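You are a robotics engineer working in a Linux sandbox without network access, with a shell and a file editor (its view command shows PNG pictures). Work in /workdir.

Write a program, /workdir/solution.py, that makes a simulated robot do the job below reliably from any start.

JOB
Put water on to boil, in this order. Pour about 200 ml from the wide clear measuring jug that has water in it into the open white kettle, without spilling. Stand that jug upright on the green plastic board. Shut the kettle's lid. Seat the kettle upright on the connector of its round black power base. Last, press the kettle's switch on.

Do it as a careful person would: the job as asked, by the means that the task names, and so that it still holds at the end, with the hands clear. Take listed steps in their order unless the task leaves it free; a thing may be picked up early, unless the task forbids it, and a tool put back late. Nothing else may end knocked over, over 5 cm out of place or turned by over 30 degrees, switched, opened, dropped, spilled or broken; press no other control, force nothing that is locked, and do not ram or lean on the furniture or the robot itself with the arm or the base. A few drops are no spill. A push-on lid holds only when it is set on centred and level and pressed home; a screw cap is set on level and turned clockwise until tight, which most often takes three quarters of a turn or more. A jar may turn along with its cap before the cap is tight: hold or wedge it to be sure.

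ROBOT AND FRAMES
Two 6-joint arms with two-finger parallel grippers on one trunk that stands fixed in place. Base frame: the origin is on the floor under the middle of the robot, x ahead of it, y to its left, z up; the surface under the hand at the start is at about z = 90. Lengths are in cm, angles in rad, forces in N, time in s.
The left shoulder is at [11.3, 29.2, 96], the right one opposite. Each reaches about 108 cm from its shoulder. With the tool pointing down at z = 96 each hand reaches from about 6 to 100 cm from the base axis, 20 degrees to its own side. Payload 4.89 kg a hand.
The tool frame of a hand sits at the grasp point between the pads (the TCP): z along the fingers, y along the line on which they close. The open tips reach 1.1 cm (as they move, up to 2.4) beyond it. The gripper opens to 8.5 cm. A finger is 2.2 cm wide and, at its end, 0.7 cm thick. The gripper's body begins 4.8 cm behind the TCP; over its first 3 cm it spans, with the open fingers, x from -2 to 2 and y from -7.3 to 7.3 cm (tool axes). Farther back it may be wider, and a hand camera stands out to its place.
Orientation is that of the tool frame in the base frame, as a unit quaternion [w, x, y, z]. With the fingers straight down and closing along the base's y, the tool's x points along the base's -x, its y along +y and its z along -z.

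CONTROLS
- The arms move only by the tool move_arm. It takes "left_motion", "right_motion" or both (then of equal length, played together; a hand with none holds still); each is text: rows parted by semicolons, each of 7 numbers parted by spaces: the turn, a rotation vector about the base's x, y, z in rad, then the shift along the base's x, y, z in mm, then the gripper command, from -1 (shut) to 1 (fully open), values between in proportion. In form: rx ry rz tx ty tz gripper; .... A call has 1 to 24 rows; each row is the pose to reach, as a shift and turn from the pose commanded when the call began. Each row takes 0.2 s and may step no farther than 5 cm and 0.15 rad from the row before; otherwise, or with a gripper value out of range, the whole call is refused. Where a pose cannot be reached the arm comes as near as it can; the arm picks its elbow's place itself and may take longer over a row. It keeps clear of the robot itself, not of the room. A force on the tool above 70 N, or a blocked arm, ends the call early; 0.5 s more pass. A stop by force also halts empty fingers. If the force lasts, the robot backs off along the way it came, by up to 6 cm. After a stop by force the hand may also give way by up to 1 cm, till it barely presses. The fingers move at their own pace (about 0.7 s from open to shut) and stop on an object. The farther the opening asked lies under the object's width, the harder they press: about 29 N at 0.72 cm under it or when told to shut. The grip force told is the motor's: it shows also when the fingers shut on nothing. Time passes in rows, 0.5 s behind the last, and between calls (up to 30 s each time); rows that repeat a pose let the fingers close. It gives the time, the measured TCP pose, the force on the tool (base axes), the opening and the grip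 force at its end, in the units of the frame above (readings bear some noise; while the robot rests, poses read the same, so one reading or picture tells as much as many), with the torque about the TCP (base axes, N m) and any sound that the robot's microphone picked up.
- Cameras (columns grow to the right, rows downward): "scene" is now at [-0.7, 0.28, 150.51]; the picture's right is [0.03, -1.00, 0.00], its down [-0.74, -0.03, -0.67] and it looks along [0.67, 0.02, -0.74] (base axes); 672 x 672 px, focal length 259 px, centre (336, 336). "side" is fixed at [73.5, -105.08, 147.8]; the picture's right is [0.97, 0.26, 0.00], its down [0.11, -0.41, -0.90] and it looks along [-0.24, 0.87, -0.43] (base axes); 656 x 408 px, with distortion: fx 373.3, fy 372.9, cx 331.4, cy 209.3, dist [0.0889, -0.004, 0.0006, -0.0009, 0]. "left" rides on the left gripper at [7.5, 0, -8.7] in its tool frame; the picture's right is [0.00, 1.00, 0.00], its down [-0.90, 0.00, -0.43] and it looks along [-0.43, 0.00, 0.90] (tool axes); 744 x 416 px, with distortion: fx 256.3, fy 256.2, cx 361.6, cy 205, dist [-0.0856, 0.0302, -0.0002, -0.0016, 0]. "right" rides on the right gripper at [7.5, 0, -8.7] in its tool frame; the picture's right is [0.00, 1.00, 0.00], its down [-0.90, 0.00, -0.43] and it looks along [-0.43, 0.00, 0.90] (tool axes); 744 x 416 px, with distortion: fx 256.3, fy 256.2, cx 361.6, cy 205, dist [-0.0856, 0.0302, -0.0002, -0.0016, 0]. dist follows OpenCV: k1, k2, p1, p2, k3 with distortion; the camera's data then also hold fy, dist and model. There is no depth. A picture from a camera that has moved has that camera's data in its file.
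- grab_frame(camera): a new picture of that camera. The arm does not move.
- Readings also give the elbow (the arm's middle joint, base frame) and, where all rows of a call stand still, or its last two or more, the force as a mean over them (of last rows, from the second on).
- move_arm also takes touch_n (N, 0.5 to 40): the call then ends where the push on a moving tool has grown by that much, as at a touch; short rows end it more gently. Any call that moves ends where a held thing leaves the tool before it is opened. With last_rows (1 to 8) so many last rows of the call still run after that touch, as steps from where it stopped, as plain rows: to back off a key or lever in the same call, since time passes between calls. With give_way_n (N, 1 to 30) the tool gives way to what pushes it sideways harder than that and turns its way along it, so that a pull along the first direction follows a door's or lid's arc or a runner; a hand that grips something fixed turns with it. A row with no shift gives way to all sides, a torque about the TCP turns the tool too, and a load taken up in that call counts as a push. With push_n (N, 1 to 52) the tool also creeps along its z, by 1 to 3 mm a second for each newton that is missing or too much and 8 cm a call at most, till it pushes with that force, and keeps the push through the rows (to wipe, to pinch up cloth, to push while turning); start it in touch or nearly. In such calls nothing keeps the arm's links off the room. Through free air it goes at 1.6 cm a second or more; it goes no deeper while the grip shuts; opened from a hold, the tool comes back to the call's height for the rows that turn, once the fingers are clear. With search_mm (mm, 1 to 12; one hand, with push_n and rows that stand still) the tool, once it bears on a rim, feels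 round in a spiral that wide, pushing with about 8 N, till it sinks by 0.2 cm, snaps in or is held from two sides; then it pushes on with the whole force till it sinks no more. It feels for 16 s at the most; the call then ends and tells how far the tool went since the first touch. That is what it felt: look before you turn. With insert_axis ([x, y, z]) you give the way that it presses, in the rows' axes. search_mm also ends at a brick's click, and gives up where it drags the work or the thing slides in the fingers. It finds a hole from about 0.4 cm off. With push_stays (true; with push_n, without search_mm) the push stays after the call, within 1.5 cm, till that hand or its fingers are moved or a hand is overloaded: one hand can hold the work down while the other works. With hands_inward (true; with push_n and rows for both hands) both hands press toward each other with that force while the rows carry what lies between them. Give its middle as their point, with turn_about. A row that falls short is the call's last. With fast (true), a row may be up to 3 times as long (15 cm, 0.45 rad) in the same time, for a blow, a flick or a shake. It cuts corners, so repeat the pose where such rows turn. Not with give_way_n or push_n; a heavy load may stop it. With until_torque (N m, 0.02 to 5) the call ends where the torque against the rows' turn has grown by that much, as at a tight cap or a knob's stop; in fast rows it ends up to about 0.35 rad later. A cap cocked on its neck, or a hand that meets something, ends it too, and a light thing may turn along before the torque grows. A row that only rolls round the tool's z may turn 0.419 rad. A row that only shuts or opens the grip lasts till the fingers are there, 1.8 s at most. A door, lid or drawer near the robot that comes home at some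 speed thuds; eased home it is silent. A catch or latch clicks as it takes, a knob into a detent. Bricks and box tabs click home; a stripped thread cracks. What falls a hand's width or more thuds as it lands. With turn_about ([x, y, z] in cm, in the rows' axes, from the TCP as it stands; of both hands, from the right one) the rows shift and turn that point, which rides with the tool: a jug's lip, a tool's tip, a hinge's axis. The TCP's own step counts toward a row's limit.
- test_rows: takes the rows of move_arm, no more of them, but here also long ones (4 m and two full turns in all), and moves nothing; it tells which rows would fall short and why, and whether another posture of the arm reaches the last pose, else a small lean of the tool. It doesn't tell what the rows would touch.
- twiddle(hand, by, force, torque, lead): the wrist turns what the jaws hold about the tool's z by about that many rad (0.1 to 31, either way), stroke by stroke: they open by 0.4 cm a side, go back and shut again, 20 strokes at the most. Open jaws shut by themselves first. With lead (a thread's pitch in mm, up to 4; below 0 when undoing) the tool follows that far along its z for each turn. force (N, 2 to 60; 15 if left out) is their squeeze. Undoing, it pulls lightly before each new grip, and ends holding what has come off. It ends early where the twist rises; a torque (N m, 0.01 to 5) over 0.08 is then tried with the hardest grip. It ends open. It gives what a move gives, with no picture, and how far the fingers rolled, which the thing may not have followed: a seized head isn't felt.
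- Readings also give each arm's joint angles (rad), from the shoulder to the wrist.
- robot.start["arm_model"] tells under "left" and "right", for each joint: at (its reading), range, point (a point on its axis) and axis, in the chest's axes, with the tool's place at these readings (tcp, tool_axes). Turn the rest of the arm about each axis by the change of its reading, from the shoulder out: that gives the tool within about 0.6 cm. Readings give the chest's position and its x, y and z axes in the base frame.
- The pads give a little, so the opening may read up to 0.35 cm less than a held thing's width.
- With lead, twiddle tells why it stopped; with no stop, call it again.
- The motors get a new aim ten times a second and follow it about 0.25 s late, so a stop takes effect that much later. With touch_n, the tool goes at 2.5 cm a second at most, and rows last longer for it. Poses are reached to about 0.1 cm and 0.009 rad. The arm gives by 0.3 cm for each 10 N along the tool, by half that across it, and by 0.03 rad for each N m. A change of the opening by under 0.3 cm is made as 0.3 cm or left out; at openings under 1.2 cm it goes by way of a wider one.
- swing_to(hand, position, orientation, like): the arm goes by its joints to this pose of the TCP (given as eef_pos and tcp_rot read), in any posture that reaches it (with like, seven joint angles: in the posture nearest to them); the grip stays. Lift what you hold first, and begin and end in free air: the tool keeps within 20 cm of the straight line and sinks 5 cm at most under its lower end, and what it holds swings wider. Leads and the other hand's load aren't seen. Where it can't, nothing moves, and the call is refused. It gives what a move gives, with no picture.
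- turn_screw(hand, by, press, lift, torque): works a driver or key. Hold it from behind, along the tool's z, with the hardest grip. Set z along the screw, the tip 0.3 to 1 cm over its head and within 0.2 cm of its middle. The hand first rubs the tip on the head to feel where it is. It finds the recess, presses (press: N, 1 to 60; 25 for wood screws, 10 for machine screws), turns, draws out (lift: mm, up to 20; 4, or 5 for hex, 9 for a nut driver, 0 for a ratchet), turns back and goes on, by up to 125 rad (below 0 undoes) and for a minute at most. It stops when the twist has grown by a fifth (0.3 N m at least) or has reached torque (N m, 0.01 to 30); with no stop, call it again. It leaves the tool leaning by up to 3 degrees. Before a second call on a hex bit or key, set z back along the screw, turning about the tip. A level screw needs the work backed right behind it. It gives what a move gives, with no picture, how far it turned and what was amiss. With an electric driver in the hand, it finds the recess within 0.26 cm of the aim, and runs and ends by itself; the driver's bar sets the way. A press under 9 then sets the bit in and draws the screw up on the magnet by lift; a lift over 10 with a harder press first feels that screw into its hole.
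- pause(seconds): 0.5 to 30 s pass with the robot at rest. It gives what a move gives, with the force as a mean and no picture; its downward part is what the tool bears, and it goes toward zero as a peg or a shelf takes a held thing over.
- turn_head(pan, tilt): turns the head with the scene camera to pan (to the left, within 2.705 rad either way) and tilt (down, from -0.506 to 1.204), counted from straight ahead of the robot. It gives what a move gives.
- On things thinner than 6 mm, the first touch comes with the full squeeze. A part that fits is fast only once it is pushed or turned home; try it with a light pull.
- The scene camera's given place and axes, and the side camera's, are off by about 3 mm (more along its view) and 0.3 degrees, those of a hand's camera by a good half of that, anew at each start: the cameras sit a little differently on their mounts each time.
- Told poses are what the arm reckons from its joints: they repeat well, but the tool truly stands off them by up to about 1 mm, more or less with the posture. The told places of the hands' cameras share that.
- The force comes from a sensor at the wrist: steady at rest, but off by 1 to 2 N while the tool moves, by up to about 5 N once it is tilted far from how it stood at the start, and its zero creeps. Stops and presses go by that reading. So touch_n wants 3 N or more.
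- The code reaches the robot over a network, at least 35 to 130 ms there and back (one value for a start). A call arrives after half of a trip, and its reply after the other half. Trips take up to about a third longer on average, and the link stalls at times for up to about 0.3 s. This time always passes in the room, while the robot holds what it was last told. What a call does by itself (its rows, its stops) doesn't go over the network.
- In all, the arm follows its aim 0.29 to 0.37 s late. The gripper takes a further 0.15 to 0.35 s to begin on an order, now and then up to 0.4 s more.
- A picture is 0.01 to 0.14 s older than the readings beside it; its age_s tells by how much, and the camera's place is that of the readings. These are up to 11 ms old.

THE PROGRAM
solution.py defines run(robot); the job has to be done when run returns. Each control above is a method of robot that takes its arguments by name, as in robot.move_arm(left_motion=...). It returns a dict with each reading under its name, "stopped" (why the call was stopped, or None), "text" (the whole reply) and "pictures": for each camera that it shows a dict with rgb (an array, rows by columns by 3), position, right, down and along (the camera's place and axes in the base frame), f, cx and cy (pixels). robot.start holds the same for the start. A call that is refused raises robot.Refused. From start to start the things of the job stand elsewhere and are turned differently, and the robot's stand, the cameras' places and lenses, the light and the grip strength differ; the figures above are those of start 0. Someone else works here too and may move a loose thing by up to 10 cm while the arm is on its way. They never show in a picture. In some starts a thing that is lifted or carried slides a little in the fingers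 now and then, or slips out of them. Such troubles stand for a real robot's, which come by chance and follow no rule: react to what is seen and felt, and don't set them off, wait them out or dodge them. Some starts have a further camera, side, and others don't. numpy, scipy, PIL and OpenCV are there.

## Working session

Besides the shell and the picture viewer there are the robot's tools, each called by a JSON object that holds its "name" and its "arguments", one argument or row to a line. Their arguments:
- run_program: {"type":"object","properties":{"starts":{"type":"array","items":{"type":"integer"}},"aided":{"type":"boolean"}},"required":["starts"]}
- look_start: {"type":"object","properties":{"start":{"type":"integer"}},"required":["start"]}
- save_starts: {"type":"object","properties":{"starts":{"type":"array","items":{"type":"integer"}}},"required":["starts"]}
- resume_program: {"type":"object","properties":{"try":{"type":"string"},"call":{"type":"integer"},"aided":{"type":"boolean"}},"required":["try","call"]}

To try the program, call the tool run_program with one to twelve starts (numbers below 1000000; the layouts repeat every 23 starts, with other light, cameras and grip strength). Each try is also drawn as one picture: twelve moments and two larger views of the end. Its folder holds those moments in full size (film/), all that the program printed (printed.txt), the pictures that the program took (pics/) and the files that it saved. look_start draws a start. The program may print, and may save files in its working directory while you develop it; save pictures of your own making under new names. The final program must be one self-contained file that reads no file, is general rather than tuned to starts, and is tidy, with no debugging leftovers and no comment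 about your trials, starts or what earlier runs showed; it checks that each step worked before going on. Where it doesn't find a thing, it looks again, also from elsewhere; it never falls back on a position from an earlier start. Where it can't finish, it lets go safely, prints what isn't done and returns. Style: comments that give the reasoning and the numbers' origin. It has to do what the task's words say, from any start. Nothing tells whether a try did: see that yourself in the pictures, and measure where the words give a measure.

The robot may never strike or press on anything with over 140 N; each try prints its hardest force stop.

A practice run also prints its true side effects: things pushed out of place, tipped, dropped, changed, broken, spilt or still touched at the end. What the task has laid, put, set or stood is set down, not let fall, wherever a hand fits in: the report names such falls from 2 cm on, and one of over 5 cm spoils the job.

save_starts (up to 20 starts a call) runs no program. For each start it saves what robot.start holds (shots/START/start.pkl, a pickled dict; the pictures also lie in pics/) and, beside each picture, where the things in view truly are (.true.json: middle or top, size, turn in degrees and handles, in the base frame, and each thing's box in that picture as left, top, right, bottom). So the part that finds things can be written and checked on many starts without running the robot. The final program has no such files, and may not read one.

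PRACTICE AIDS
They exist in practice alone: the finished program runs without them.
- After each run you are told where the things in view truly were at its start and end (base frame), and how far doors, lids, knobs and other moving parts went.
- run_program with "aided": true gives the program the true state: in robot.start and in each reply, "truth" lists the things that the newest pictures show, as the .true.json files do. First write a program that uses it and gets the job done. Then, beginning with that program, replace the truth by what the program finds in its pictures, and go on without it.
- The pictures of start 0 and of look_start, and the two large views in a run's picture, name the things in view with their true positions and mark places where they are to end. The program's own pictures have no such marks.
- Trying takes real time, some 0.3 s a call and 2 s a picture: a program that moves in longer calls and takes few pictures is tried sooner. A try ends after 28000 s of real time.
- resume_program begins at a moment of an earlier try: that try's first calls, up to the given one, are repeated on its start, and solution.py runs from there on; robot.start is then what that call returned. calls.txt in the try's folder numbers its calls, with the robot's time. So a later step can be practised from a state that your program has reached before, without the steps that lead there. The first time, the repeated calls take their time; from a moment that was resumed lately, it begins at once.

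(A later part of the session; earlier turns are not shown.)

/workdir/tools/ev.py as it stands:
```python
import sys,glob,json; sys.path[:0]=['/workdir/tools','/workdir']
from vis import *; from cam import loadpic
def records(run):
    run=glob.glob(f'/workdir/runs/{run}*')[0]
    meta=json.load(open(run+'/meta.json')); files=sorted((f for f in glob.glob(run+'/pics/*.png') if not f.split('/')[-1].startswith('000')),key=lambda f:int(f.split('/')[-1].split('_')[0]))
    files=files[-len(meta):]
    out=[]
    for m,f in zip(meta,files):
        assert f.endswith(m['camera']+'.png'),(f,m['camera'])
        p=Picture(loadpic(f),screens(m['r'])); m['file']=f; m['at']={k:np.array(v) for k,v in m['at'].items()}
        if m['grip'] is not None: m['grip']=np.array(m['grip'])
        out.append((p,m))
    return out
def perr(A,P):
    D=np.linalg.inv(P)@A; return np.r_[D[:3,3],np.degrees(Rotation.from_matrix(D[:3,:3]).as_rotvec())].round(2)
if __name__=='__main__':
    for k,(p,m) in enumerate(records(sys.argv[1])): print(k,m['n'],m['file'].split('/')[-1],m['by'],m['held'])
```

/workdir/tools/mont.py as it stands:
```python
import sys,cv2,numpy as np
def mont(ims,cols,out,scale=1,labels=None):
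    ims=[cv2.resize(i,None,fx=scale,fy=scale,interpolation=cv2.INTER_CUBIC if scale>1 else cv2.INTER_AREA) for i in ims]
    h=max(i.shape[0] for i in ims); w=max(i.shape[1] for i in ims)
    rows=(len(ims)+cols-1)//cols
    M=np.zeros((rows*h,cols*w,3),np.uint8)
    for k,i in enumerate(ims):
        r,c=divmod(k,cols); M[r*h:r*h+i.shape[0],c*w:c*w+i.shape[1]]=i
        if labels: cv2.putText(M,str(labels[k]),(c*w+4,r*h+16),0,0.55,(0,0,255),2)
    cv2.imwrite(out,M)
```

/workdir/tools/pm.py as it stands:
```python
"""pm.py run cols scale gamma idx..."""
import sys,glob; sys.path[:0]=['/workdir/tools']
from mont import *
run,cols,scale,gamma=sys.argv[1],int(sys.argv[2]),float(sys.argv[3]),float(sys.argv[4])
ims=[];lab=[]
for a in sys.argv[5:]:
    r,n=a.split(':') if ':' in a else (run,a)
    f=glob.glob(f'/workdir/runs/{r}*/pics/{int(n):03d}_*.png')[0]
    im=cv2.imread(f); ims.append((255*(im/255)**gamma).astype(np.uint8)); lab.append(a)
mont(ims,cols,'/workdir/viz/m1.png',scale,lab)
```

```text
truly, at the end (base frame, cm): measuring jug middle [48.2, -39.7, 98.3], turned 60.0 degrees; kettle middle [94.8, 7.6, 101.4], turned -180.0 degrees; plastic board middle [47.5, -40.9, 90.5], turned -92.0 degrees; kettle lid middle [97.6, 7.6, 111.5], turned to -0.0 degrees (shut 0.0, open 82.0); kettle base middle [97.6, 7.5, 91.1], turned -152.0 degrees; kettle switch middle [92.5, 17.2, 92.9], turned to 14.0 degrees (shut 0.0, open 14.0)
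truly, parts that move: kettle lid turns from 0 (shut) to 82 (open) degrees: 81.8 at the start, -0 to 81.8 on the way, -0 at the end; kettle switch turns from 0 (shut) to 14 (open) degrees: 0 at the start, 0 to 14 on the way, 14 at the end; dial turns from 0 (shut) to 355 (open) degrees: 0 at the start, 0 to 0 on the way, 0 at the end; top drawer slides from 0 (shut) to 420 (open) mm: 0 at the start, 0 to 0 on the way, 0 at the end; blender speed dial turns from 0 (shut) to 120 (open) degrees: 0 at the start, 0 to 0 on the way, 0 at the end; kitchen scale tare button slides from 0 (shut) to 2 (open) mm: -0 at the start, -0 to -0 on the way, -0 at the end; blender drive turns from 0 (shut) to 180 (open) degrees: 0 at the start, 0 to 0 on the way, 0 at the end; second drawer slides from 0 (shut) to 420 (open) mm: 0 at the start, 0 to 0 on the way, 0 at the end
== shut_lid
[94] t=269.6   spot kettle look_closely/locate 2 [44.1 33.7 90. ] y-85 t0.0 err [0.26 0.17 0.  ] [ 0.   0.  -0.6] ev 35
[97] t=279.4   spot kettle shut_lid/begin_poke 1 [43.9 34.  90. ] y-85 t0.0 err [-0.01 -0.03  0.  ] [ 0.   0.  -0.3] ev 35
[97] t=279.4 poke left z [-0.01  0.17 -0.98] x [ 0.08 -0.98 -0.17]
   [99] t=288.4 None ['heard: click'] [43.85, 32.75, 120.13] [-0.6, -0.5, 0.3]
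[102] t=291.5 ===== seat_kettle
[105] t=297.1   spot power base seat_kettle/locate 1 [97.6  7.4 89.6] y-0 t2.2 err [-0.02 -0.06] ev 26
[108] t=304.2   spot power base look_at_base/locate 1 [97.8  7.5 89.7] y-0 t1.4 err [ 0.23 -0.01] ev 30
[111] t=314.7   spot kettle look_closely/locate 2 [44.1 33.7 90. ] y-86 t0.0 err [0.35 0.17 0.  ] [ 0.   0.  -1.2] ev 35
[111] t=314.7 take left the kettle 70 cam -1.0
[114] t=324.1   spot kettle take/locate 1 [43.9 34.  90. ] y-85 t0.0 err [-0.03 -0.03  0.  ] [ 0.   0.  -0.2] ev 38
[120] t=336.0   hold [43.8 34.4 92.6] y-85 t0.7 err [-0.18 -0.06 -0.18] [ 0.   0.7 -0.2] grip [ 7.8  16.58] 70.9 2.32
[120] t=336.0 carry to None [97.8   7.48 94.25] 180 route 36 z 104.0
[122] t=339.6   hold [ 45.8  32.4 104.4] y-102 t0.2 err [-0.15 -0.06 -0.22] [-0.2  0.7 -0.3] grip [ 7.82 16.64] 70.9 2.32
[124] t=343.4   hold [ 57.7  20.  104.5] y-122 t0.1 err [-0.23 -0.04 -0.13] [0.1 1.2 0.3] grip [ 7.79 16.63] 70.9 2.32
[126] t=347.0   hold [ 69.7   7.6 104.5] y-142 t0.1 err [-0.06 -0.05 -0.17] [-0.1  0.6 -0.1] grip [ 7.79 16.58] 70.9 2.32
[128] t=351.6   hold [ 86.5   7.4 104. ] y-163 t0.3 err [-0.13  0.13 -0.08] [0.3 1.2 0. ] grip [ 7.79 16.55] 70.9 2.32
[130] t=356.2   hold [97.8  7.4 94.2] y180 t0.2 err [-0.09  0.08 -0.2 ] [0.1 0.6 0.4] grip [ 7.82 16.59] 70.8 2.32
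   [132] t=362.9 stopped in row 17 (left hand): the force on the tool changed by as muc [] [90.03, 7.58, 107.93] [0.1, -0.5, -5.6]
[132] t=362.9 let go [98.1  7.5 91.5] y-180 t1.0 err [-0.13  0.1  -0.12] [0.1 1.  0.2] [0.1, -0.5, -5.6]
[135] t=368.0   spot kettle lower/locate 1 [97.8  7.5 91.7] y-180 t0.7 err [0.07 0.07 0.14] [-0.1 -0.6  0. ] ev 32
[135] t=368.0 ===== press_switch
[138] t=377.0   spot kettle press_switch/begin_poke 1 [97.9  7.5 91.3] y178 t1.2 err [ 0.    0.1  -0.25] [-1.1  0.2 -1.5] ev 14
[138] t=377.0 poke left z [ 0.17 -0.3  -0.94] x [-0.47  0.81 -0.34]
   [140] t=388.8 stopped in row 23 (left hand): the force on the tool changed by as muc ['heard: click'] [92.29, 17.24, 95.7] [-0.7, 0.0, 1.9]
The kettle is on.
[142] t=393.7 ===== withdraw
cpu 154 wall 05:58:03

start 56: the program ran to its end; ended at 382 s after 144 calls; force stops 0; side effects: none; picture: runs/026_start56/film.png
truly, at the start (base frame, cm): measuring jug middle [47.6, -3.7, 97.2], turned -17.0 degrees; kettle middle [44.3, 22.5, 99.8], turned -134.0 degrees; plastic board middle [48.8, -36.0, 90.5], turned -90.0 degrees; kettle lid middle [42.9, 20.9, 115.6], turned to 81.8 degrees (shut 0.0, open 82.0); kettle base middle [97.5, 14.1, 91.1], turned -16.0 degrees; kettle switch middle [35.7, 27.5, 92.2], turned to 0.0 degrees (shut 0.0, open 14.0)
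truly, at the end (base frame, cm): measuring jug middle [49.6, -35.0, 98.3], turned 60.0 degrees; kettle middle [94.6, 13.1, 101.4], turned -160.0 degrees; plastic board middle [48.8, -36.0, 90.5], turned -90.0 degrees; kettle lid middle [97.2, 14.0, 111.5], turned to -0.0 degrees (shut 0.0, open 82.0); kettle base middle [97.5, 14.1, 91.1], turned -16.0 degrees; kettle switch middle [89.1, 21.2, 92.9], turned to 14.0 degrees (shut 0.0, open 14.0)
truly, parts that move: kettle lid turns from 0 (shut) to 82 (open) degrees: 81.8 at the start, -0 to 81.8 on the way, -0 at the end; kettle switch turns from 0 (shut) to 14 (open) degrees: 0 at the start, 0 to 14 on the way, 14 at the end; top drawer slides from 0 (shut) to 420 (open) mm: 0 at the start, 0 to 0 on the way, 0 at the end; dial turns from 0 (shut) to 355 (open) degrees: 0 at the start, 0 to 0 on the way, 0 at the end; blender speed dial turns from 0 (shut) to 120 (open) degrees: 0 at the start, 0 to 0 on the way, 0 at the end; second drawer slides from 0 (shut) to 420 (open) mm: 0 at the start, 0 to 0 on the way, 0 at the end
spot jug lower/locate 1 [ 48.9 -36.1  91.1] y60 t0.0 err [0.26 0.13 0.05] [ 0.   0.  -0.4] ev 30
[94] t=259.9 ===== shut_lid
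[97] t=264.9   spot kettle look_closely/locate 2 [46.5 24.9 90. ] y-133 t0.0 err [-0.14 -0.06  0.  ] [0.  0.  0.7] ev 61
[100] t=275.5   spot kettle shut_lid/begin_poke 1 [46.5 25.1 90. ] y-134 t0.0 err [-0.3  -0.22  0.  ] [0.  0.  0.1] ev 32
[100] t=275.5 poke left z [ 0.12  0.13 -0.98] x [-0.68 -0.72 -0.17]
   [101] t=280.9 None ['heard: click'] [41.15, 19.34, 120.91] [-0.6, -0.9, -1.1]
[105] t=287.8 ===== seat_kettle
[108] t=293.4   spot power base seat_kettle/locate 1 [97.6 14.4 90. ] y0 t0.7 err [0.07 0.27] ev 21
[111] t=296.7   spot power base look_at_base/locate 1 [97.6 14.5 89.9] y0 t0.7 err [0.06 0.41] ev 32
[114] t=306.3   spot kettle look_closely/locate 2 [46.5 24.6 90. ] y-134 t0.0 err [0.01 0.1  0.  ] [ 0.   0.  -0.2] ev 42
[114] t=306.3 take left the kettle 70 cam -1.0
[117] t=313.6   spot kettle take/locate 1 [46.4 25.1 90. ] y-134 t0.0 err [-0.25 -0.27  0.  ] [0.  0.  0.3] ev 34
[123] t=325.6   hold [46.7 25.5 92.7] y-134 t0.4 err [-0.26 -0.29 -0.08] [ 0.1 -0.4  0.6] grip [ 8.19 16.3 ] 69.7 2.33
[123] t=325.6 carry to None [97.54 14.5  94.53] -160 route 31 z 104.0
[125] t=329.1   hold [ 49.3  24.3 104.6] y-140 t0.4 err [-0.23 -0.34 -0.07] [ 0.1 -0.2  0.5] grip [ 8.18 16.34] 69.8 2.33
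[127] t=333.0   hold [ 67.   15.7 104.3] y-147 t0.4 err [-0.28 -0.36 -0.17] [0.1 0.4 0.2] grip [ 8.   16.51] 70.3 2.33
[129] t=336.8   hold [ 83.8  14.5 104.5] y-154 t0.4 err [-0.25 -0.32 -0.07] [-0.2  0.3 -0.4] grip [ 8.08 16.44] 70.0 2.33
[131] t=341.2   hold [97.5 14.5 94.6] y-160 t0.2 err [-0.19 -0.27 -0.13] [-0.1 -0.2 -0.6] grip [ 8.08 16.38] 69.9 2.33
   [133] t=348.1 stopped in row 18 (left hand): the force on the tool changed by as muc [] [90.01, 11.43, 107.86] [0.2, -1.5, -7.8]
[133] t=348.1 let go [97.6 14.5 91.5] y-160 t0.5 err [-0.23 -0.35 -0.07] [0.3 0.3 0. ] [0.2, -1.5, -7.8]
[136] t=353.4   spot kettle lower/locate 1 [97.4 14.5 91.6] y-160 t1.0 err [-0.03 -0.32  0.02] [ 0.1 -1.   0.2] ev 34
[136] t=353.4 ===== press_switch
[139] t=360.1   spot kettle press_switch/begin_poke 1 [97.7 14.4 91.5] y-159 t1.4 err [-0.24 -0.19 -0.14] [1.4 0.4 1.4] ev 22
[139] t=360.1 poke left z [ 0.26 -0.22 -0.94] x [-0.96 -0.12 -0.24]
   [141] t=371.9 stopped in row 23 (left hand): the force on the tool changed by as muc ['heard: click'] [89.08, 21.87, 95.57] [-0.2, -1.3, 0.6]
The kettle is on.
[143] t=376.8 ===== withdraw
cpu 137 wall 05:56:59

start 57: the program ran to its end; ended at 334 s after 128 calls; force stops 0; side effects: none; picture: runs/026_start57/film.png
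truly, at the start (base frame, cm): measuring jug middle [41.5, -7.1, 97.2], turned -38.0 degrees; kettle middle [40.0, 14.7, 99.8], turned 166.0 degrees; plastic board middle [42.0, -41.1, 90.5], turned -91.0 degrees; kettle lid middle [37.9, 15.2, 115.6], turned to 81.8 degrees (shut 0.0, open 82.0); kettle base middle [91.6, 3.5, 91.1], turned 121.0 degrees; kettle switch middle [40.0, 24.7, 92.2], turned to 0.0 degrees (shut 0.0, open 14.0)
truly, at the end (base frame, cm): measuring jug middle [43.6, -41.4, 98.3], turned -15.0 degrees; kettle middle [87.6, 3.7, 101.9], turned -170.0 degrees; plastic board middle [42.0, -41.1, 90.5], turned -91.0 degrees; kettle lid middle [89.4, 4.7, 112.2], turned to -0.0 degrees (shut 0.0, open 82.0); kettle base middle [91.6, 3.5, 91.1], turned 121.0 degrees; kettle switch middle [84.5, 12.1, 92.5], turned to 14.0 degrees (shut 0.0, open 14.0)
truly, parts that move: kettle lid turns from 0 (shut) to 82 (open) degrees: 81.8 at the start, -0 to 81.8 on the way, -0 at the end; kettle switch turns from 0 (shut) to 14 (open) degrees: 0 at the start, 0 to 14 on the way, 14 at the end; dial turns from 0 (shut) to 355 (open) degrees: 0 at the start, 0 to 0 on the way, 0 at the end; top drawer slides from 0 (shut) to 420 (open) mm: 0 at the start, 0 to 0 on the way, 0 at the end; blender speed dial turns from 0 (shut) to 120 (open) degrees: 0 at the start, 0 to 0 on the way, 0 at the end; second drawer slides from 0 (shut) to 420 (open) mm: 0 at the start, 0 to 0 on the way, 0 at the end; kitchen scale tare button slides from 0 (shut) to 2 (open) mm: -0 at the start, -0 to -0 on the way, -0 at the end; blender drive turns from 0 (shut) to 180 (open) degrees: 0 at the start, 0 to 0 on the way, 0 at the end
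90.9] y-15 t0.4 err [-0.23  0.02 -0.22] [-0.   0.4  0.4] [-0.1, 0.9, 0.6]
[77] t=200.3   spot jug lower/locate 1 [ 42.1 -41.   91.1] y-15 t0.0 err [-0.04 -0.05  0.05] [0. 0. 1.] ev 20
[77] t=200.3 ===== shut_lid
[80] t=204.9   spot kettle look_closely/locate 2 [43.1 14.2 90. ] y167 t0.0 err [ 0.01 -0.24  0.  ] [0.  0.  0.9] ev 68
[84] t=220.0   spot kettle shut_lid/begin_poke 1 [43.1 14.1 90. ] y166 t0.0 err [-0.04 -0.17  0.  ] [0.  0.  0.1] ev 30
[84] t=220.0 poke left z [ 0.17 -0.04 -0.98] x [-0.96  0.23 -0.17]
   [86] t=228.9 None ['heard: click'] [41.81, 14.56, 120.16] [-0.3, 0.1, 0.6]
[89] t=232.1 ===== seat_kettle
[92] t=237.3   spot power base seat_kettle/locate 1 [91.8  3.6 90. ] y-0 t1.3 err [0.17 0.08] ev 16
[95] t=241.1   spot power base look_at_base/locate 1 [91.6  3.7 90.2] y-0 t1.1 err [0.03 0.2 ] ev 25
[98] t=253.5   spot kettle look_closely/locate 2 [43.1 14.  90. ] y166 t0.0 err [-0.07 -0.13  0.  ] [0.  0.  0.7] ev 69
[98] t=253.5 take left the kettle 67 cam -1.0
[101] t=262.6   spot kettle take/locate 1 [43.1 14.2 90. ] y166 t0.0 err [-0.   -0.24  0.  ] [0.  0.  0.6] ev 16
[107] t=274.7   hold [43.3 14.3 92.9] y166 t0.4 err [ 0.11 -0.14  0.06] [ 0.1  0.4 -0.1] grip [ 7.82 16.27] 67.5 2.35
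[107] t=274.7 carry to None [91.6   3.69 94.78] -170 route 30 z 104.0
[109] t=278.6   hold [ 46.   12.9 104.6] y171 t0.3 err [ 0.14 -0.14  0.09] [-0.   0.3 -0.3] grip [ 7.79 16.23] 67.7 2.35
[111] t=282.3   hold [ 61.1   4.9 104.6] y178 t0.2 err [ 0.08 -0.17  0.19] [0.2 0.7 0.1] grip [ 7.82 16.22] 67.7 2.35
[113] t=287.1   hold [ 78.    3.7 104.6] y-176 t0.3 err [-0.01 -0.17  0.2 ] [0.3 0.7 0.3] grip [ 7.83 16.18] 67.6 2.35
[115] t=290.9   hold [91.6  3.7 94.8] y-170 t0.1 err [-0.04 -0.21  0.24] [-0.1  1.2 -0.3] grip [ 7.83 16.18] 67.7 2.35
   [117] t=296.2 stopped in row 12 (left hand): the force on the tool changed by as muc [] [83.8, 2.11, 108.67] [-0.6, -0.5, -4.1]
[117] t=296.2 let go [91.7  3.8 92.6] y-170 t0.8 err [-0.06 -0.22  0.19] [0.1 0.8 0.3] [-0.6, -0.5, -4.1]
[120] t=301.8   spot kettle lower/locate 1 [91.6  3.7 92.6] y-170 t1.5 err [0.09 0.06 0.26] [ 1.2 -1.  -0.1] ev 27
[120] t=301.8 ===== press_switch
[123] t=311.3   spot kettle press_switch/begin_poke 1 [91.7  3.9 92.5] y-169 t2.0 err [-0.06 -0.11  0.19] [0.5 0.2 0. ] ev 18
[123] t=311.3 poke left z [ 0.32 -0.38 -0.87] x [-0.56  0.66 -0.5 ]
   [125] t=323.6 None ['heard: click'] [83.99, 12.66, 95.25] [-1.7, -0.4, 3.2]
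The kettle is on.
[127] t=328.7 ===== withdraw
cpu 106 wall 05:57:43

start 59: the program ran to its end; ended at 339 s after 130 calls; force stops 0; side effects: none; picture: runs/026_start59/film.png
truly, at the start (base frame, cm): measuring jug middle [50.6, -5.2, 97.2], turned 1.0 degrees; kettle middle [42.2, 17.4, 99.8], turned -99.0 degrees; plastic board middle [48.8, -36.0, 90.5], turned -90.0 degrees; kettle lid middle [41.9, 15.2, 115.6], turned to 81.8 degrees (shut 0.0, open 82.0); kettle base middle [98.2, 17.7, 91.5], turned 100.0 degrees; kettle switch middle [32.3, 16.5, 92.2], turned to 0.0 degrees (shut 0.0, open 14.0)
truly, at the end (base frame, cm): measuring jug middle [48.5, -34.5, 98.3], turned 90.0 degrees; kettle middle [96.3, 16.2, 102.2], turned -175.0 degrees; plastic board middle [48.8, -36.0, 90.5], turned -90.0 degrees; kettle lid middle [99.5, 15.7, 112.1], turned to -0.0 degrees (shut 0.0, open 82.0); kettle base middle [98.4, 17.5, 91.5], turned 99.0 degrees; kettle switch middle [92.7, 26.1, 94.5], turned to 14.0 degrees (shut 0.0, open 14.0)
truly, parts that move: kettle lid turns from 0 (shut) to 82 (open) degrees: 81.8 at the start, -0 to 81.8 on the way, -0 at the end; kettle switch turns from 0 (shut) to 14 (open) degrees: 0 at the start, 0 to 14 on the way, 14 at the end; dial turns from 0 (shut) to 355 (open) degrees: 0 at the start, 0 to 0 on the way, 0 at the end; top drawer slides from 0 (shut) to 420 (open) mm: 0 at the start, 0 to 0 on the way, 0 at the end; blender speed dial turns from 0 (shut) to 120 (open) degrees: 0 at the start, 0 to 0 on the way, 0 at the end; kitchen scale tare button slides from 0 (shut) to 2 (open) mm: -0 at the start, -0 to -0 on the way, -0 at the end; second drawer slides from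 0 (shut) to 420 (open) mm: 0 at the start, 0 to 0 on the way, 0 at the end; blender drive turns from 0 (shut) to 180 (open) degrees: 0 at the start, 0 to 0 on the way, 0 at the end
.3   spot kettle shut_lid/begin_poke 1 [42.4 20.6 90. ] y-98 t0.0 err [-0.12 -0.29  0.  ] [0.  0.  0.2] ev 15
[84] t=228.3 poke left z [ 0.03  0.17 -0.98] x [0.17 0.97 0.17]
   [85] t=233.4 None ['heard: click'] [41.04, 12.82, 121.01] [-0.4, -1.8, -0.5]
[89] t=240.3 ===== seat_kettle
[92] t=246.5   spot power base seat_kettle/locate 1 [98.2 17.6 90.1] y0 t1.2 err [-0.03 -0.14] ev 18
[95] t=249.8   spot power base look_at_base/locate 1 [98.  17.6 90.4] y0 t2.1 err [-0.25 -0.09] ev 27
[98] t=261.1   spot kettle look_closely/locate 2 [43.  20.9 90. ] y-101 t0.0 err [-0.46  0.22  0.  ] [ 0.   0.  -2.6] ev 30
[98] t=261.1 take left the kettle 73 cam -1.0
[101] t=268.4   spot kettle take/locate 1 [42.8 20.4 90. ] y-99 t0.0 err [0.06 0.11 0.  ] [ 0.   0.  -0.8] ev 36
[107] t=279.2   hold [42.8 20.6 92.9] y-100 t0.6 err [ 0.02  0.01 -0.02] [-0.1 -0.6 -0.5] grip [ 8.   16.15] 72.6 2.35
[107] t=279.2 carry to None [98.01 17.61 94.97] -170 route 32 z 104.0
[109] t=282.7   hold [ 45.7  20.3 104.6] y-114 t0.1 err [-0.04  0.06  0.05] [ 0.  -0.5 -0.4] grip [ 7.98 16.14] 72.4 2.32
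[111] t=286.3   hold [ 65.   18.1 104.3] y-133 t0.9 err [ 0.1   0.07 -0.08] [-0.   0.2 -0.6] grip [ 7.74 16.39] 73.2 2.32
[113] t=290.4   hold [ 84.2  17.7 104.6] y-153 t0.3 err [ 0.19  0.07 -0.02] [ 0.  -0.3 -0.6] grip [ 7.76 16.31] 73.0 2.32
[115] t=294.4   hold [98.  17.6 94.9] y-170 t0.1 err [0.1  0.   0.03] [-0.  -0.1  0.2] grip [ 7.77 16.27] 72.7 2.32
   [117] t=300.5 stopped in row 14 (left hand): the force on the tool changed by as muc [] [90.28, 16.25, 108.82] [-2.6, -1.4, -3.8]
[117] t=300.5 let go [98.  17.7 92.6] y-170 t0.2 err [-0.09  0.16  0.11] [-0.2  0.8 -0. ] [-2.6, -1.4, -3.8]
   [119] t=304.6 stopped in row 9 (left hand): the arm was blocked (forearm on somethin [] [88.08, 15.74, 115.75] [-0.2, -1.4, 1.5]
[120] t=304.6   spot kettle lower/locate 1 [97.8 17.7 92.3] y-171 t4.7 err [ 0.06 -0.53  0.07] [-4.3  0.5 -0.8] ev 29
[120] t=304.6 ===== press_switch
   [122] t=311.0 stopped in row 4 (left hand): the arm was blocked; the commanded pose  [] [85.87, 15.44, 116.56] [-1.1, -0.6, -0.3]
Going on from a new look: the left arm has no free way.
[125] t=317.5   spot kettle press_switch/begin_poke 1 [97.9 17.6 92. ] y-170 t5.7 err [-0.09 -0.43 -0.22] [-4.9 -0.4  1.1] ev 19
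[125] t=317.5 poke left z [ 0.31 -0.39 -0.87] x [-0.78 -0.62  0.  ]
   [127] t=329.7 None ['heard: click'] [90.41, 26.96, 96.37] [-2.4, 2.2, 5.9]
The kettle is on.
[129] t=334.5 ===== withdraw
cpu 118 wall 05:56:32
```

```bash
cd /workdir && grep -h -n "Poured\|Going on\|stopped in.*\(blocked\|70\|above\)\|FELL\|Not done" runs/026_*/printed.txt /dev/null -H | sed 's/runs.026_//; s/.printed.txt//' | cut -c1-210; for s in 46 49 57 59; do python3 tools/ev.py 026_start$s | grep "look_at_base\|'locate', 'look_from'" | tail -2; done
```

```text
start21:20:Going on from a new look: the jug has twisted in the fingers.
start21:24:Going on from a new look: the jug has twisted in the fingers.
start21:40:Going on from a new look: the kettle has been moved.
start21:57:Poured about 198 of 248 ml.
start21:63:Going on from a new look: the jug has slid in the fingers.
start21:65:   [101] FELL SHORT left [-1.25 -0.61  2.11  1.08  1.37  0.43] [ 27.72  49.89 107.87] goal [ 27.4   49.14 107.16] [[-1.25 -0.61  2.13  1.07  1.38  0.43]] | ['right_eef_pos: [42.07, -73.3, 130.34]', '
start21:66:Going on from a new look: the arm has stopped short with the jug.
start21:68:   [102] FELL SHORT left [-0.67 -0.69  2.22  1.18  1.16  0.95] [ 31.1   32.22 106.18] goal [ 31.53  33.29 107.16] [[-0.67 -0.71  2.2   1.19  1.17  0.95]] | ['right_eef_pos: [42.07, -73.3, 130.34]', '
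start21:69:Going on from a new look: the arm has stopped short with the jug.
start21:72:Going on from a new look: the jug has slid in the fingers.
start46:30:Poured about 200 of 274 ml.
start47:31:Poured about 206 of 250 ml.
start47:53:   [90] t=224.5 stopped in row 6 (left hand): the arm was blocked; the commanded pose  [] [86.09, 7.62, 118.55] [-0.1, 0.1, 0.0]
start47:54:Going on from a new look: the left arm has no free way.
start47:55:   [91] t=234.0 stopped in row 4 (left hand): the arm was blocked (forearm on somethin [] [84.5, 9.05, 118.97] [0.1, 0.0, -0.2]
start47:56:Going on from a new look: the left arm has no free way.
start47:70:   [118] t=295.7 stopped in row 4 (left hand): the arm was blocked; the commanded pose  [] [85.22, 11.65, 117.13] [0.2, 0.0, -0.5]
start47:71:Going on from a new look: the left arm has no free way.
start48:39:Poured about 194 of 236 ml.
start49:30:Poured about 204 of 286 ml.
start49:62:Going on from a new look: the kettle has slid in the fingers.
start50:18:Going on from a new look: the jug has slid in the fingers.
start50:35:Poured about 200 of 252 ml.
start51:25:Going on from a new look: the arm has stopped short with the jug.
start51:27:   [39] FELL SHORT left [-0.79 -0.56  2.11  1.18  1.42  0.37] [ 30.29  42.1  106.78] goal [ 29.81  41.72 106.64] [[-0.8  -0.56  2.12  1.15  1.41  0.36]] | ['right_eef_pos: [42.04, -73.24, 130.31]', '
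start51:28:Going on from a new look: the arm has stopped short with the jug.
start51:31:Going on from a new look: the jug has slid in the fingers.
start51:34:Going on from a new look: the jug has slid in the fingers.
start51:46:Poured about 200 of 242 ml.
start52:31:Poured about 220 of 282 ml.
start55:43:Poured about 202 of 288 ml.
start56:42:Poured about 192 of 234 ml.
start57:34:Poured about 214 of 254 ml.
start59:33:Poured about 200 of 248 ml.
start59:68:   [119] t=304.6 stopped in row 9 (left hand): the arm was blocked (forearm on somethin [] [88.08, 15.74, 115.75] [-0.2, -1.4, 1.5]
start59:71:   [122] t=311.0 stopped in row 4 (left hand): the arm was blocked; the commanded pose  [] [85.87, 15.44, 116.56] [-1.1, -0.6, -0.3]
start59:72:Going on from a new look: the left arm has no free way.
32 81 101_left.png ['attempt', 'seat_kettle', 'locate', 'look_from'] None
33 84 104_left.png ['run', 'attempt', 'seat_kettle', 'look_at_base'] None
34 83 102_left.png ['attempt', 'seat_kettle', 'locate', 'look_from'] None
35 86 106_left.png ['run', 'attempt', 'seat_kettle', 'look_at_base'] None
38 92 112_left.png ['attempt', 'seat_kettle', 'locate', 'look_from'] None
39 95 115_left.png ['run', 'attempt', 'seat_kettle', 'look_at_base'] None
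39 92 112_left.png ['attempt', 'seat_kettle', 'locate', 'look_from'] None
40 95 115_left.png ['run', 'attempt', 'seat_kettle', 'look_at_base'] None
```

```bash
cd /workdir && python3 tools/pm.py 026_start46 2 1.3 0.55 104 026_start49:106 026_start57:115 026_start59:115; sed -n 14,80p runs/026_start21/printed.txt | cut -c1-200
```

```text
[24] t=108.2 water 248.0
[24] t=108.2 carry to the kettle [ 28.92  59.86 106.44] 129 route 33 z 106.0
[26] t=114.1   hold [36.5 13.4 94. ] y63 t0.1 err [-0.09 -0.05  0.11] [-0.1  0.  -0.7] grip [ 7.66 12.62] 65.6 2.13
[27] t=114.1   spot kettle carry/watch 2 [42.4 43.6 90. ] y-18 t0.0 err [-0.07  0.15  0.  ] [0. 0. 0.] ev 43
[29] t=121.1   hold [29.4 31.1 94. ] y86 t0.4 err [-0.01 -0.04  0.03] [ 0.2 -0.1 -0.6] grip [ 7.66 12.62] 65.5 2.13
[30] t=121.1   spot kettle carry/watch 2 [42.2 43.3 90. ] y-17 t0.0 err [-0.19 -0.21  0.  ] [0.  0.  1.2] ev 29
Going on from a new look: the jug has twisted in the fingers.
[32] t=127.9 stand down [25.4 49.2 94. ] y109 t0.1 err [ 3.65  7.22 -3.74] [  2.2 -10.9 -21.3]
[32] t=127.9 stood down False
[32] t=127.9 carry to None [45.93 63.18 93.  ] 120 route 14 z 94.0
Going on from a new look: the jug has twisted in the fingers.
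[34] t=154.8 stand down [33.1 58.6 94. ] y114 t0.7 err [ 3.31  7.23 -3.77] [  1.6  -9.6 -21. ]
   [37] t=166.3 stopped in row 8 (left hand): the force on the tool changed by as much [] [35.89, 65.7, 103.58] [0.0, 1.0, -4.1]
[37] t=166.3 let go [39.1 58.7 91. ] y114 t0.1 err [ 3.24  7.35 -3.76] [  1.7  -8.8 -21.6] [0.0, 1.0, -4.1]
[40] t=170.4   spot jug lower/locate 1 [44.8 62.8 90. ] y-170 t0.0 err [-0.03  0.18  0.05] [ 0.  0. -1.] ev 37
[40] t=170.4 stood down True
[43] t=174.0   spot jug look_closely/locate 2 [44.8 62.9 90. ] y-170 t0.0 err [-0.05  0.08  0.05] [ 0.  0. -1.] ev 38
[43] t=174.0 take left the jug 65 cam 1.0
[46] t=181.2   spot jug take/locate 1 [44.7 63.  90. ] y-169 t0.0 err [0.04 0.   0.05] [ 0.   0.  -0.8] ev 36
[52] t=193.6   hold [44.6 63.  93.1] y-169 t0.3 err [-0.01 -0.02  0.02] [0.2 0.2 0.3] grip [ 7.54 12.56] 65.2 2.13
[52] t=193.6 carry to the kettle [ 32.31  62.12 106.44] 118 route 18 z 106.0
[54] t=197.3   hold [41.2 62.8 94. ] y170 t0.4 err [ 0.11 -0.06  0.08] [-0.4  0.1  0.5] grip [ 7.55 12.49] 64.8 2.13
[55] t=197.3   spot kettle carry/watch 2 NONE
[57] t=203.0   hold [36.2 62.5 96.1] y136 t0.8 err [ 0.06 -0.    0.07] [-0.1  0.2  0.4] grip [ 7.6  12.48] 64.9 2.13
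[58] t=203.0   spot kettle carry/watch 2 [50.2 50.4 90. ] y-86 t0.0 err [-0.1   0.02  0.  ] [0.  0.  0.1] ev 18
[62] t=215.2   spot kettle look_closely/locate 2 [49.9 50.3 90. ] y-87 t0.0 err [ 0.01 -0.26  0.  ] [ 0.   0.  -0.6] ev 45
Going on from a new look: the kettle has been moved.
[64] t=227.0 carry to the kettle [ 34.36  64.77 106.44] 137 route 9 z 106.0
[66] t=229.6   hold [ 35.3  63.6 101.3] y137 t15.5 err [0.12 0.01 0.06] [ 0.1 -0.6  0.3] grip [ 7.6  12.45] 64.6 2.13
[67] t=229.6   spot kettle carry/watch 2 [50.2 50.4 90. ] y-87 t0.0 err [-0.08  0.05  0.  ] [ 0.   0.  -0.4] ev 15
[69] t=234.4   hold [ 34.3  64.7 106.4] y137 t29.9 err [0.13 0.07 0.04] [ 0.4 -0.6  0.4] grip [ 7.62 12.48] 64.7 2.13
[70] t=234.4   spot kettle carry/watch 2 [50.2 50.4 90. ] y-86 t0.0 err [-0.07  0.    0.  ] [ 0.   0.  -0.1] ev 20
[73] t=240.5   hold [ 37.3  62.2 112. ] y137 t55.0 err [ 0.06 -0.03  0.01] [-0.8 -0.3 -0.4] grip [ 7.61 12.52] 64.8 2.13
[73] t=240.5   spot kettle tip_out/watch 2 [50.1 50.4 90. ] y-86 t0.0 err [-0.11 -0.08  0.  ] [0.  0.  0.4] ev 34
[75] t=248.6   hold [ 36.9  62.4 113.1] y137 t62.1 err [-0.02  0.08  0.03] [0.7 0.2 0.5] grip [ 7.6  12.54] 64.9 2.13
[77] t=254.5   hold [ 37.1  62.1 114.3] y137 t68.7 err [-0.08  0.12 -0.02] [ 0.5  0.3 -0. ] grip [ 7.59 12.61] 65.3 2.13
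[79] t=260.3   hold [ 37.3  62.  115.6] y136 t75.1 err [-0.14  0.24 -0.05] [2.  0.5 0.3] grip [ 7.58 12.67] 65.6 2.13
[81] t=262.8   hold [ 37.3  62.  115.6] y137 t76.1 err [-0.14 -0.19 -0.  ] [-1.7  1.  -0.4] grip [ 7.6  12.71] 65.8 2.13
[83] t=268.8   hold [ 37.3  62.1 115.6] y137 t76.2 err [-0.12 -0.2  -0.01] [-1.7  0.8 -0.3] grip [ 7.6 12.7] 65.7 2.13
[88] t=279.0   hold [ 34.7  64.4 105.9] y137 t28.6 err [0.11 0.07 0.06] [ 0.5 -0.1  0.5] grip [ 8.   13.06] 67.1 2.16
[91] t=284.6   hold [ 34.4  64.8 107. ] y138 t36.5 err [ 0.12 -0.01  0.09] [ 0.5 -0.3  1.2] grip [ 8.02 13.06] 67.0 2.16
[94] t=289.8   hold [ 34.3  65.  106.6] y137 t33.6 err [0.09 0.01 0.01] [ 0.1 -0.5  0.2] grip [ 7.99 13.07] 67.1 2.16
[95] t=292.3 water 50.0
Poured about 198 of 248 ml.
[95] t=292.3 ===== stand_jug_on_board
[95] t=292.3 carry to the board [ 43.7  -33.53  94.1 ] 105 route 54 z 106.0
[97] t=304.5   hold [ 33.3  63.8 102.9] y105 t19.0 err [0.02 0.03 0.05] [ 0.  -0.2  0.3] grip [ 8.01 13.1 ] 67.3 2.16
[98] t=304.5   spot board carry/watch 2 [ 43.8 -33.3  91.1] y90 t0.0 err [0.22 0.28] ev 38
[100] t=310.8   hold [26.4 52.7 93.4] y106 t6.0 err [-0.01 -0.25  0.07] [-1.9 -0.3  0.8] grip [ 8.07 13.16] 61.9 2.16
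Going on from a new look: the jug has slid in the fingers.
[100] t=310.8 carry to the board [ 43.7  -33.53  94.1 ] 60 route 40 z 94.0
   [101] FELL SHORT left [-1.25 -0.61  2.11  1.08  1.37  0.43] [ 27.72  49.89 107.87] goal [ 27.4   49.14 107.16] [[-1.25 -0.61  2.13  1.07  1.38  0.43]] | ['right_eef_pos: [42.07, -73.3, 130.34]', 'r
Going on from a new look: the arm has stopped short with the jug.
[101] t=320.3 carry to the board [ 43.7  -33.53  94.1 ] 90 route 34 z 94.0
   [102] FELL SHORT left [-0.67 -0.69  2.22  1.18  1.16  0.95] [ 31.1   32.22 106.18] goal [ 31.53  33.29 107.16] [[-0.67 -0.71  2.2   1.19  1.17  0.95]] | ['right_eef_pos: [42.07, -73.3, 130.34]', 'r
Going on from a new look: the arm has stopped short with the jug.
[102] t=324.6 carry to the board [ 43.7  -33.53  94.1 ] 90 route 27 z 94.0
[104] t=327.4   hold [33.9 14.5 90.3] y94 t9.5 err [-2.23  1.19 -1.38] [-1.9  8.4 -3.7] grip [ 8.24 15.75] 52.5 2.28
Going on from a new look: the jug has slid in the fingers.
[104] t=327.4 stand down [33.9 14.5 90.3] y94 t9.5 err [-2.23  1.19 -1.38] [-1.9  8.4 -3.7]
   [106] t=334.7 stopped in row 14 (left hand): the force on the tool changed by as muc [] [39.46, 22.76, 104.94] [0.3, 0.0, -1.5]
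[106] t=334.7 let go [40.  14.5 89.2] y94 t0.3 err [-2.21  1.45 -1.36] [-0.1  8.5 -3.4] [0.3, 0.0, -1.5]
[109] t=338.8   spot jug lower/locate 1 [42.  16.8 90. ] y103 t0.0 err [-0.16 -0.09  0.05] [0.  0.  0.5] ev 42
[109] t=338.8 stood down True
[112] t=342.0   spot jug look_closely/locate 2 [42.1 17.  90. ] y103 t0.0 err [ 0.03 -0.18  0.05] [0.  0.  0.8] ev 74
[112] t=342.0 take left the jug 65 cam 1.0
[115] t=347.9   spot jug take/locate 1 [42.  16.8 90. ] y103 t0.0 err [-0.09 -0.08  0.05] [0.  0.  0.3] ev 37
```

View /workdir/viz/m1.png

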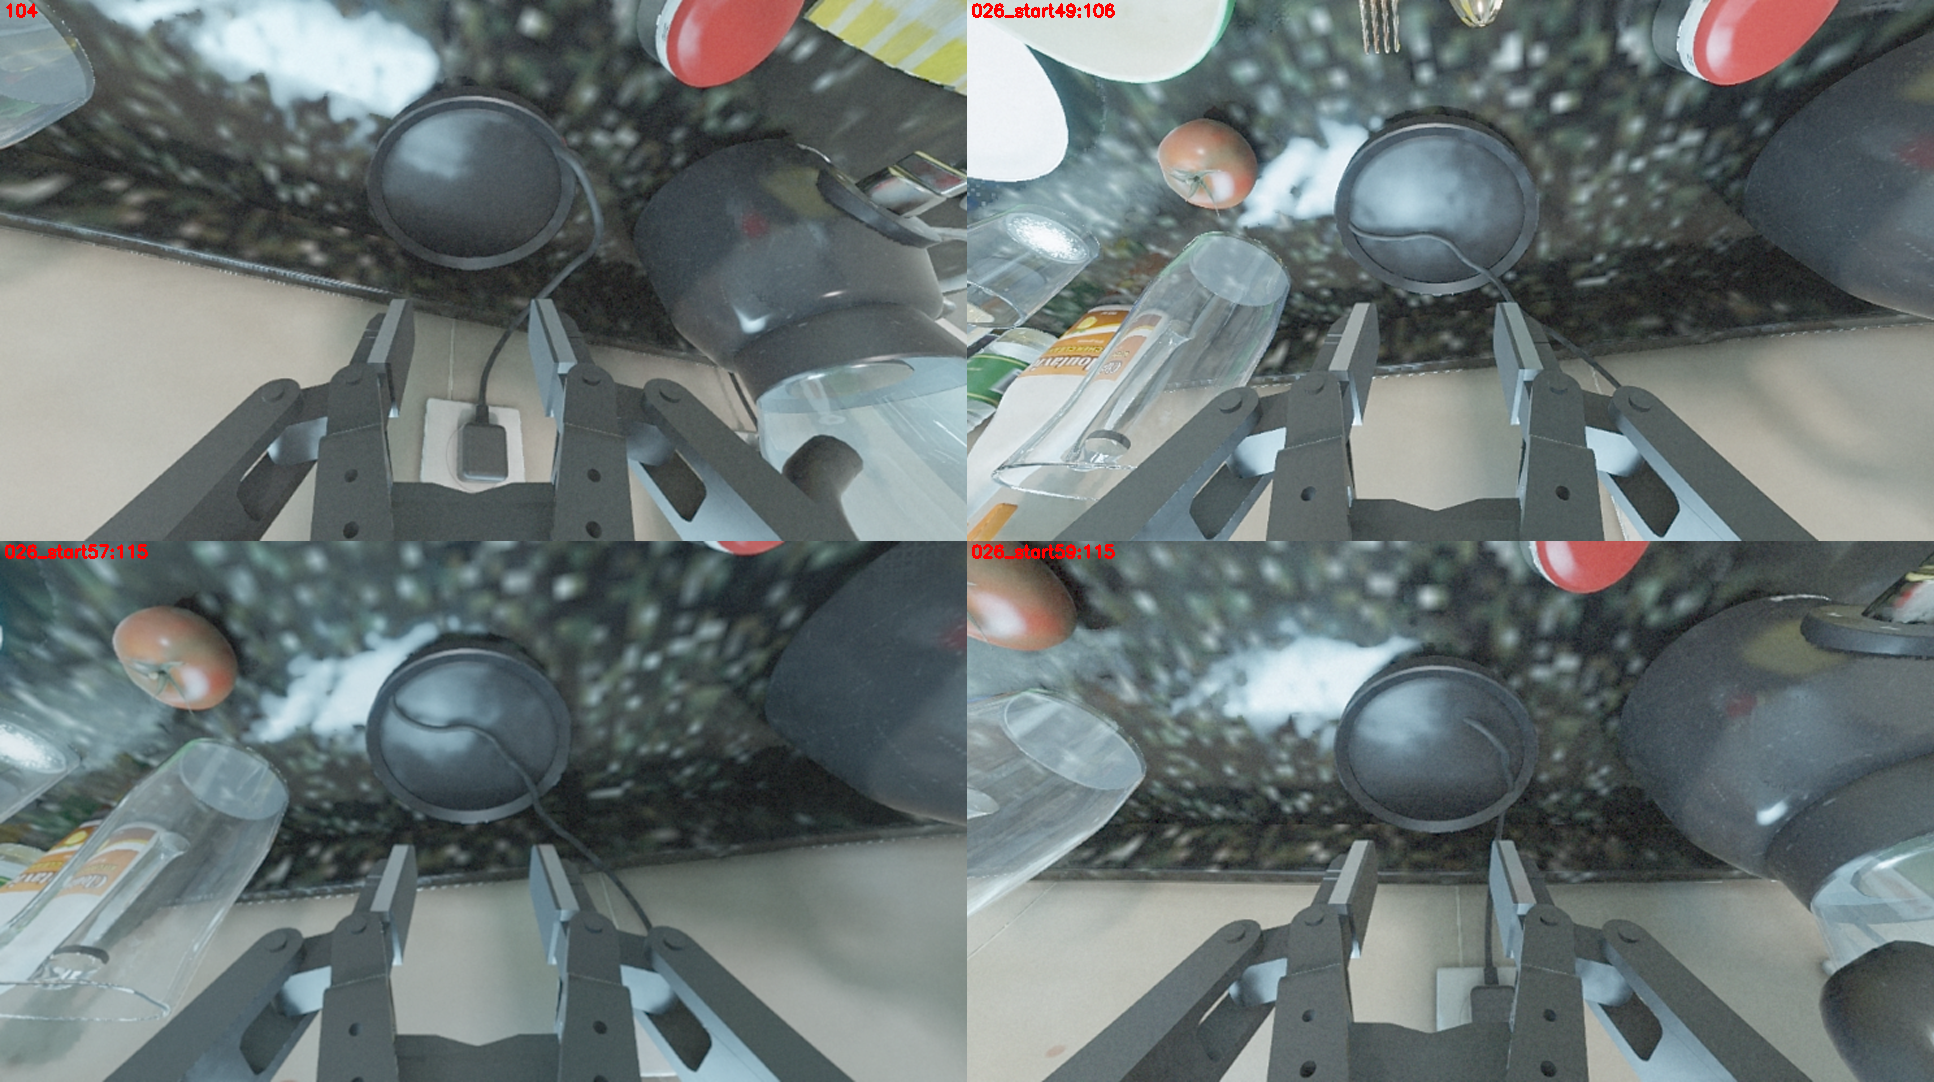

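```bash
cd /workdir && for r in 011_start3 012_start3 013_start3 014_start3 015_start3 018_start13 019_start13; do echo "== $r"; tail -n 8 runs/$r/printed.txt | cut -c1-200; done; grep -l "sprung\|does not sit" runs/*/printed.txt
```

```text
== 011_start3
pause 190.2 [47.3  52.83 92.08] tilt 7.4 grip [ 8.18 -0.05 16.9 ] 52.6 2.31 20.6 [-2.3, 0.5, -12.0] [0.38, -0.47, 0.07]
0 191.9 [49.03 58.39 92.83] tilt 19.8 grip [ 8.39 -0.04 16.91] 33.5 2.38 20.3 [-2.5, 0.2, -12.2] [0.14, -0.32, 0.13]
3 193.8 [48.14 58.35 99.73] tilt 20.1 grip [ 8.34 -0.06 16.89] 33.1 2.38 20.7 [-2.7, 0.5, -11.9] [0.15, -0.35, 0.15]
6 195.7 [52.54 53.73 99.74] tilt 20.5 grip [ 8.36 -0.1  16.87] 32.9 2.38 20.8 [-2.0, 0.6, -12.0] [0.14, -0.21, 0.07]
9 197.6 [57.01 48.64 99.74] tilt 20.7 grip [ 8.42 -0.06 16.87] 32.3 2.38 20.7 [-1.6, 0.5, -12.4] [0.16, -0.13, 0.05]
12 199.5 [61.55 43.34 99.64] tilt 21.1 grip [ 8.47 -0.04 16.88] 32.4 2.38 20.7 [-1.5, -0.1, -12.6] [0.12, -0.08, 0.07]
15 201.4 [66.42 37.56 99.73] tilt 20.5 grip [ 8.45 -0.06 16.88] 32.8 2.38 21.1 [-1.6, -0.4, -12.8] [0.16, 0.01, 0.05]
18 203.3 [ 65.69  35.39 100.45] tilt 40.7 grip [ 8.26  0.28 16.73] 12.2 2.38 20.3 [-2.0, 0.5, -10.8] [0.14, -0.07, 0.1]
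== 012_start3
   lifted 291.6 [48.17 55.59 92.53] tilt 19.9 grip [ 8.52 -0.02 15.62] 29.9 2.28 12.7 [-2.1, -0.7, -10.7] 0.35
   moved 295.4 [48.73 56.58 92.88] tilt 23.5 grip [ 8.52  0.04 15.6 ] 26.0 2.31 11.0 [-0.7, 3.4, 1.8] 0.29
   moved 299.4 [48.74 56.61 92.98] tilt 23.7 grip [ 8.6   0.1  15.51] 25.6 2.31 10.9 [-0.5, 3.9, 2.7] 0.23
   leant back 301.9 [47.73 54.09 92.13] tilt 15.1 grip [ 8.56  0.11 15.84] 17.6 2.31 14.1 [-2.8, -0.6, -11.7] 0.54
   over 303.6 [46.   50.94 91.55] tilt 3.1 grip [ 8.57  0.05 15.9 ] 14.7 2.31 15.7 [-3.0, -1.1, -12.1] 0.57
   [79] t=307.2 stopped in row 15 (left hand): the force on the tool changed by as much as was asked; the commanded pose now lies on the row's line, as far along as the tool got [] [48.96, 58.11, 105.
   down 307.2 [45.57 50.25 90.  ] tilt 0.0 grip [ 8.56 -0.   15.85] 16.4 2.31 14.3 [-3.3, -1.4, -9.7] 0.32
   off 310.0 [45.57 50.25 90.  ] tilt 0.0 grip [13.25 -0.03 17.31] 17.3 4.52 0.1 [-3.1, -1.4, -1.6] 0.18
== 013_start3
OFFSET (0, 0)
   hover 243.2 [-2.05  0.22  5.07] tilt 0.6 grip [ 7.83  0.08 16.18] 71.8 2.31 [-0.1, -0.2, -12.2] [0.11, 0.58, 0.0] [98.7, 11.1, 91.1] 0 [94.9, 114.9]
   over 245.1 [-0.04  0.1   3.7 ] tilt 0.0 grip [ 7.89  0.07 16.2 ] 71.6 2.31 [0.0, 0.0, -11.4] [0.11, 0.62, 0.0] [98.7, 11.1, 91.1] 0 [93.7, 113.4]
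   [48] t=251.2 stopped in row 4 (left hand): the force on the tool changed by as much as was asked; the commanded pose now lies on the row's line, as far along as the tool got [] [90.88, 12.37, 108.3
   down 251.2 [ 0.17 -0.04  2.24] tilt 0.7 grip [ 7.91  0.06 16.21] 72.2 2.38 [-1.7, -0.5, -6.3] [0.12, 0.13, 0.0] [98.7, 11.1, 91.1] 0 [92.1, 112.0]
   open 255.3 [0.16 0.27 2.04] tilt 2.5 grip [ 7.49  0.44 16.8 ] 73.4 4.52 [-4.2, -0.3, -1.8] [0.03, 0.01, 0.1] [98.7, 11.1, 91.1] 0 [91.3, 112.1]
   [63] t=281.5 None ['heard: click'] [94.09, 22.73, 95.02] [-0.3, -0.1, 3.5]
   end 290.0 [0.15 0.25 2.15] tilt 4.2 grip [ 67.93 -18.88  47.4 ] 93.9 0.0 [0.0, 0.2, -0.3] [-0.01, 0.04, 0.01] [98.7, 11.1, 91.1] 0 [91.0, 112.3]
== 014_start3
   [7] t=177.7 stopped in row 13 (left hand): the force on the tool changed by as much as was asked; the commanded pose now lies on the row's line, as far along as the tool got ['heard: click'] [57.71
   [9] t=180.7 None ['heard: click'] [60.72, 52.06, 101.77] [0.2, -0.7, 0.5]
{'name': 'kettle switch', 'centre': [57.3, 52.1, 92.2], 'handles': [[57.8, 52.1, 92.6]], 'moves': 'turns', 'axis': [-0.12, 0.99, 0.0], 'pivot': [53.4, 51.6, 92.2], 'now': 0.0, 'shut_open': [0.0, 14.0]
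left [-8.75  4.97 23.8 ]
left [-8.75  4.97 23.8 ]
right [-10.1   -0.    23.81]
right [-10.1   -0.    23.81]
== 015_start3
  File "<frozen runpy>", line 203, in _run_module_as_main
  File "<frozen runpy>", line 88, in _run_code
  File "solution.py", line 16, in run
    j.travel(arm,inverse('right',path[0])[0]); j.look('right')
                 ~~~~~~~~~~~~~~~~~~~~~~~~^^^
TypeError: 'NoneType' object is not subscriptable
== 018_start13
hang down 102.0 [-3.8, -4.3, -3.8] [0.06, -0.44, 0.02] 2.12
free      112.5 [0.2, 0.4, 0.3] [0.01, -0.09, 0.04] 4.52
hang up   123.2 [-3.8, -3.5, -3.6] [0.04, -0.42, 0.02] 2.12
hang down 131.3 [-3.3, -3.1, -3.4] [0.01, -0.45, 0.05] 2.12
free      141.1 [0.5, 0.6, 0.6] [-0.03, -0.15, 0.07] 4.52
hang up   151.8 [-4.1, -4.5, -4.4] [-0.02, -0.41, 0.03] 2.12
hang down 159.8 [-3.3, -3.7, -3.3] [-0.02, -0.5, 0.06] 2.12
free      170.0 [0.6, 0.6, 0.9] [-0.09, -0.1, 0.08] 4.52
== 019_start13
hang down 232.6 [-2.8, -2.5, -2.2] [0.08, -0.19, 0.04] 2.16
free      243.5 [-0.4, -0.6, -0.2] [-0.07, 0.01, 0.07] 4.52
hang up   253.3 [-2.6, -2.8, -2.8] [0.06, -0.04, 0.0] 2.16
hang down 260.9 [-2.4, -2.2, -2.6] [0.02, -0.07, 0.05] 2.16
free      271.8 [0.3, 0.4, 0.0] [-0.07, -0.03, 0.09] 4.52
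hang up   282.3 [-3.3, -2.8, -2.9] [-0.03, -0.13, 0.08] 2.16
hang down 290.1 [-2.6, -2.8, -2.7] [0.02, -0.2, 0.1] 2.16
free      300.9 [-0.7, -0.3, -0.6] [-0.14, 0.04, 0.1] 4.52
```

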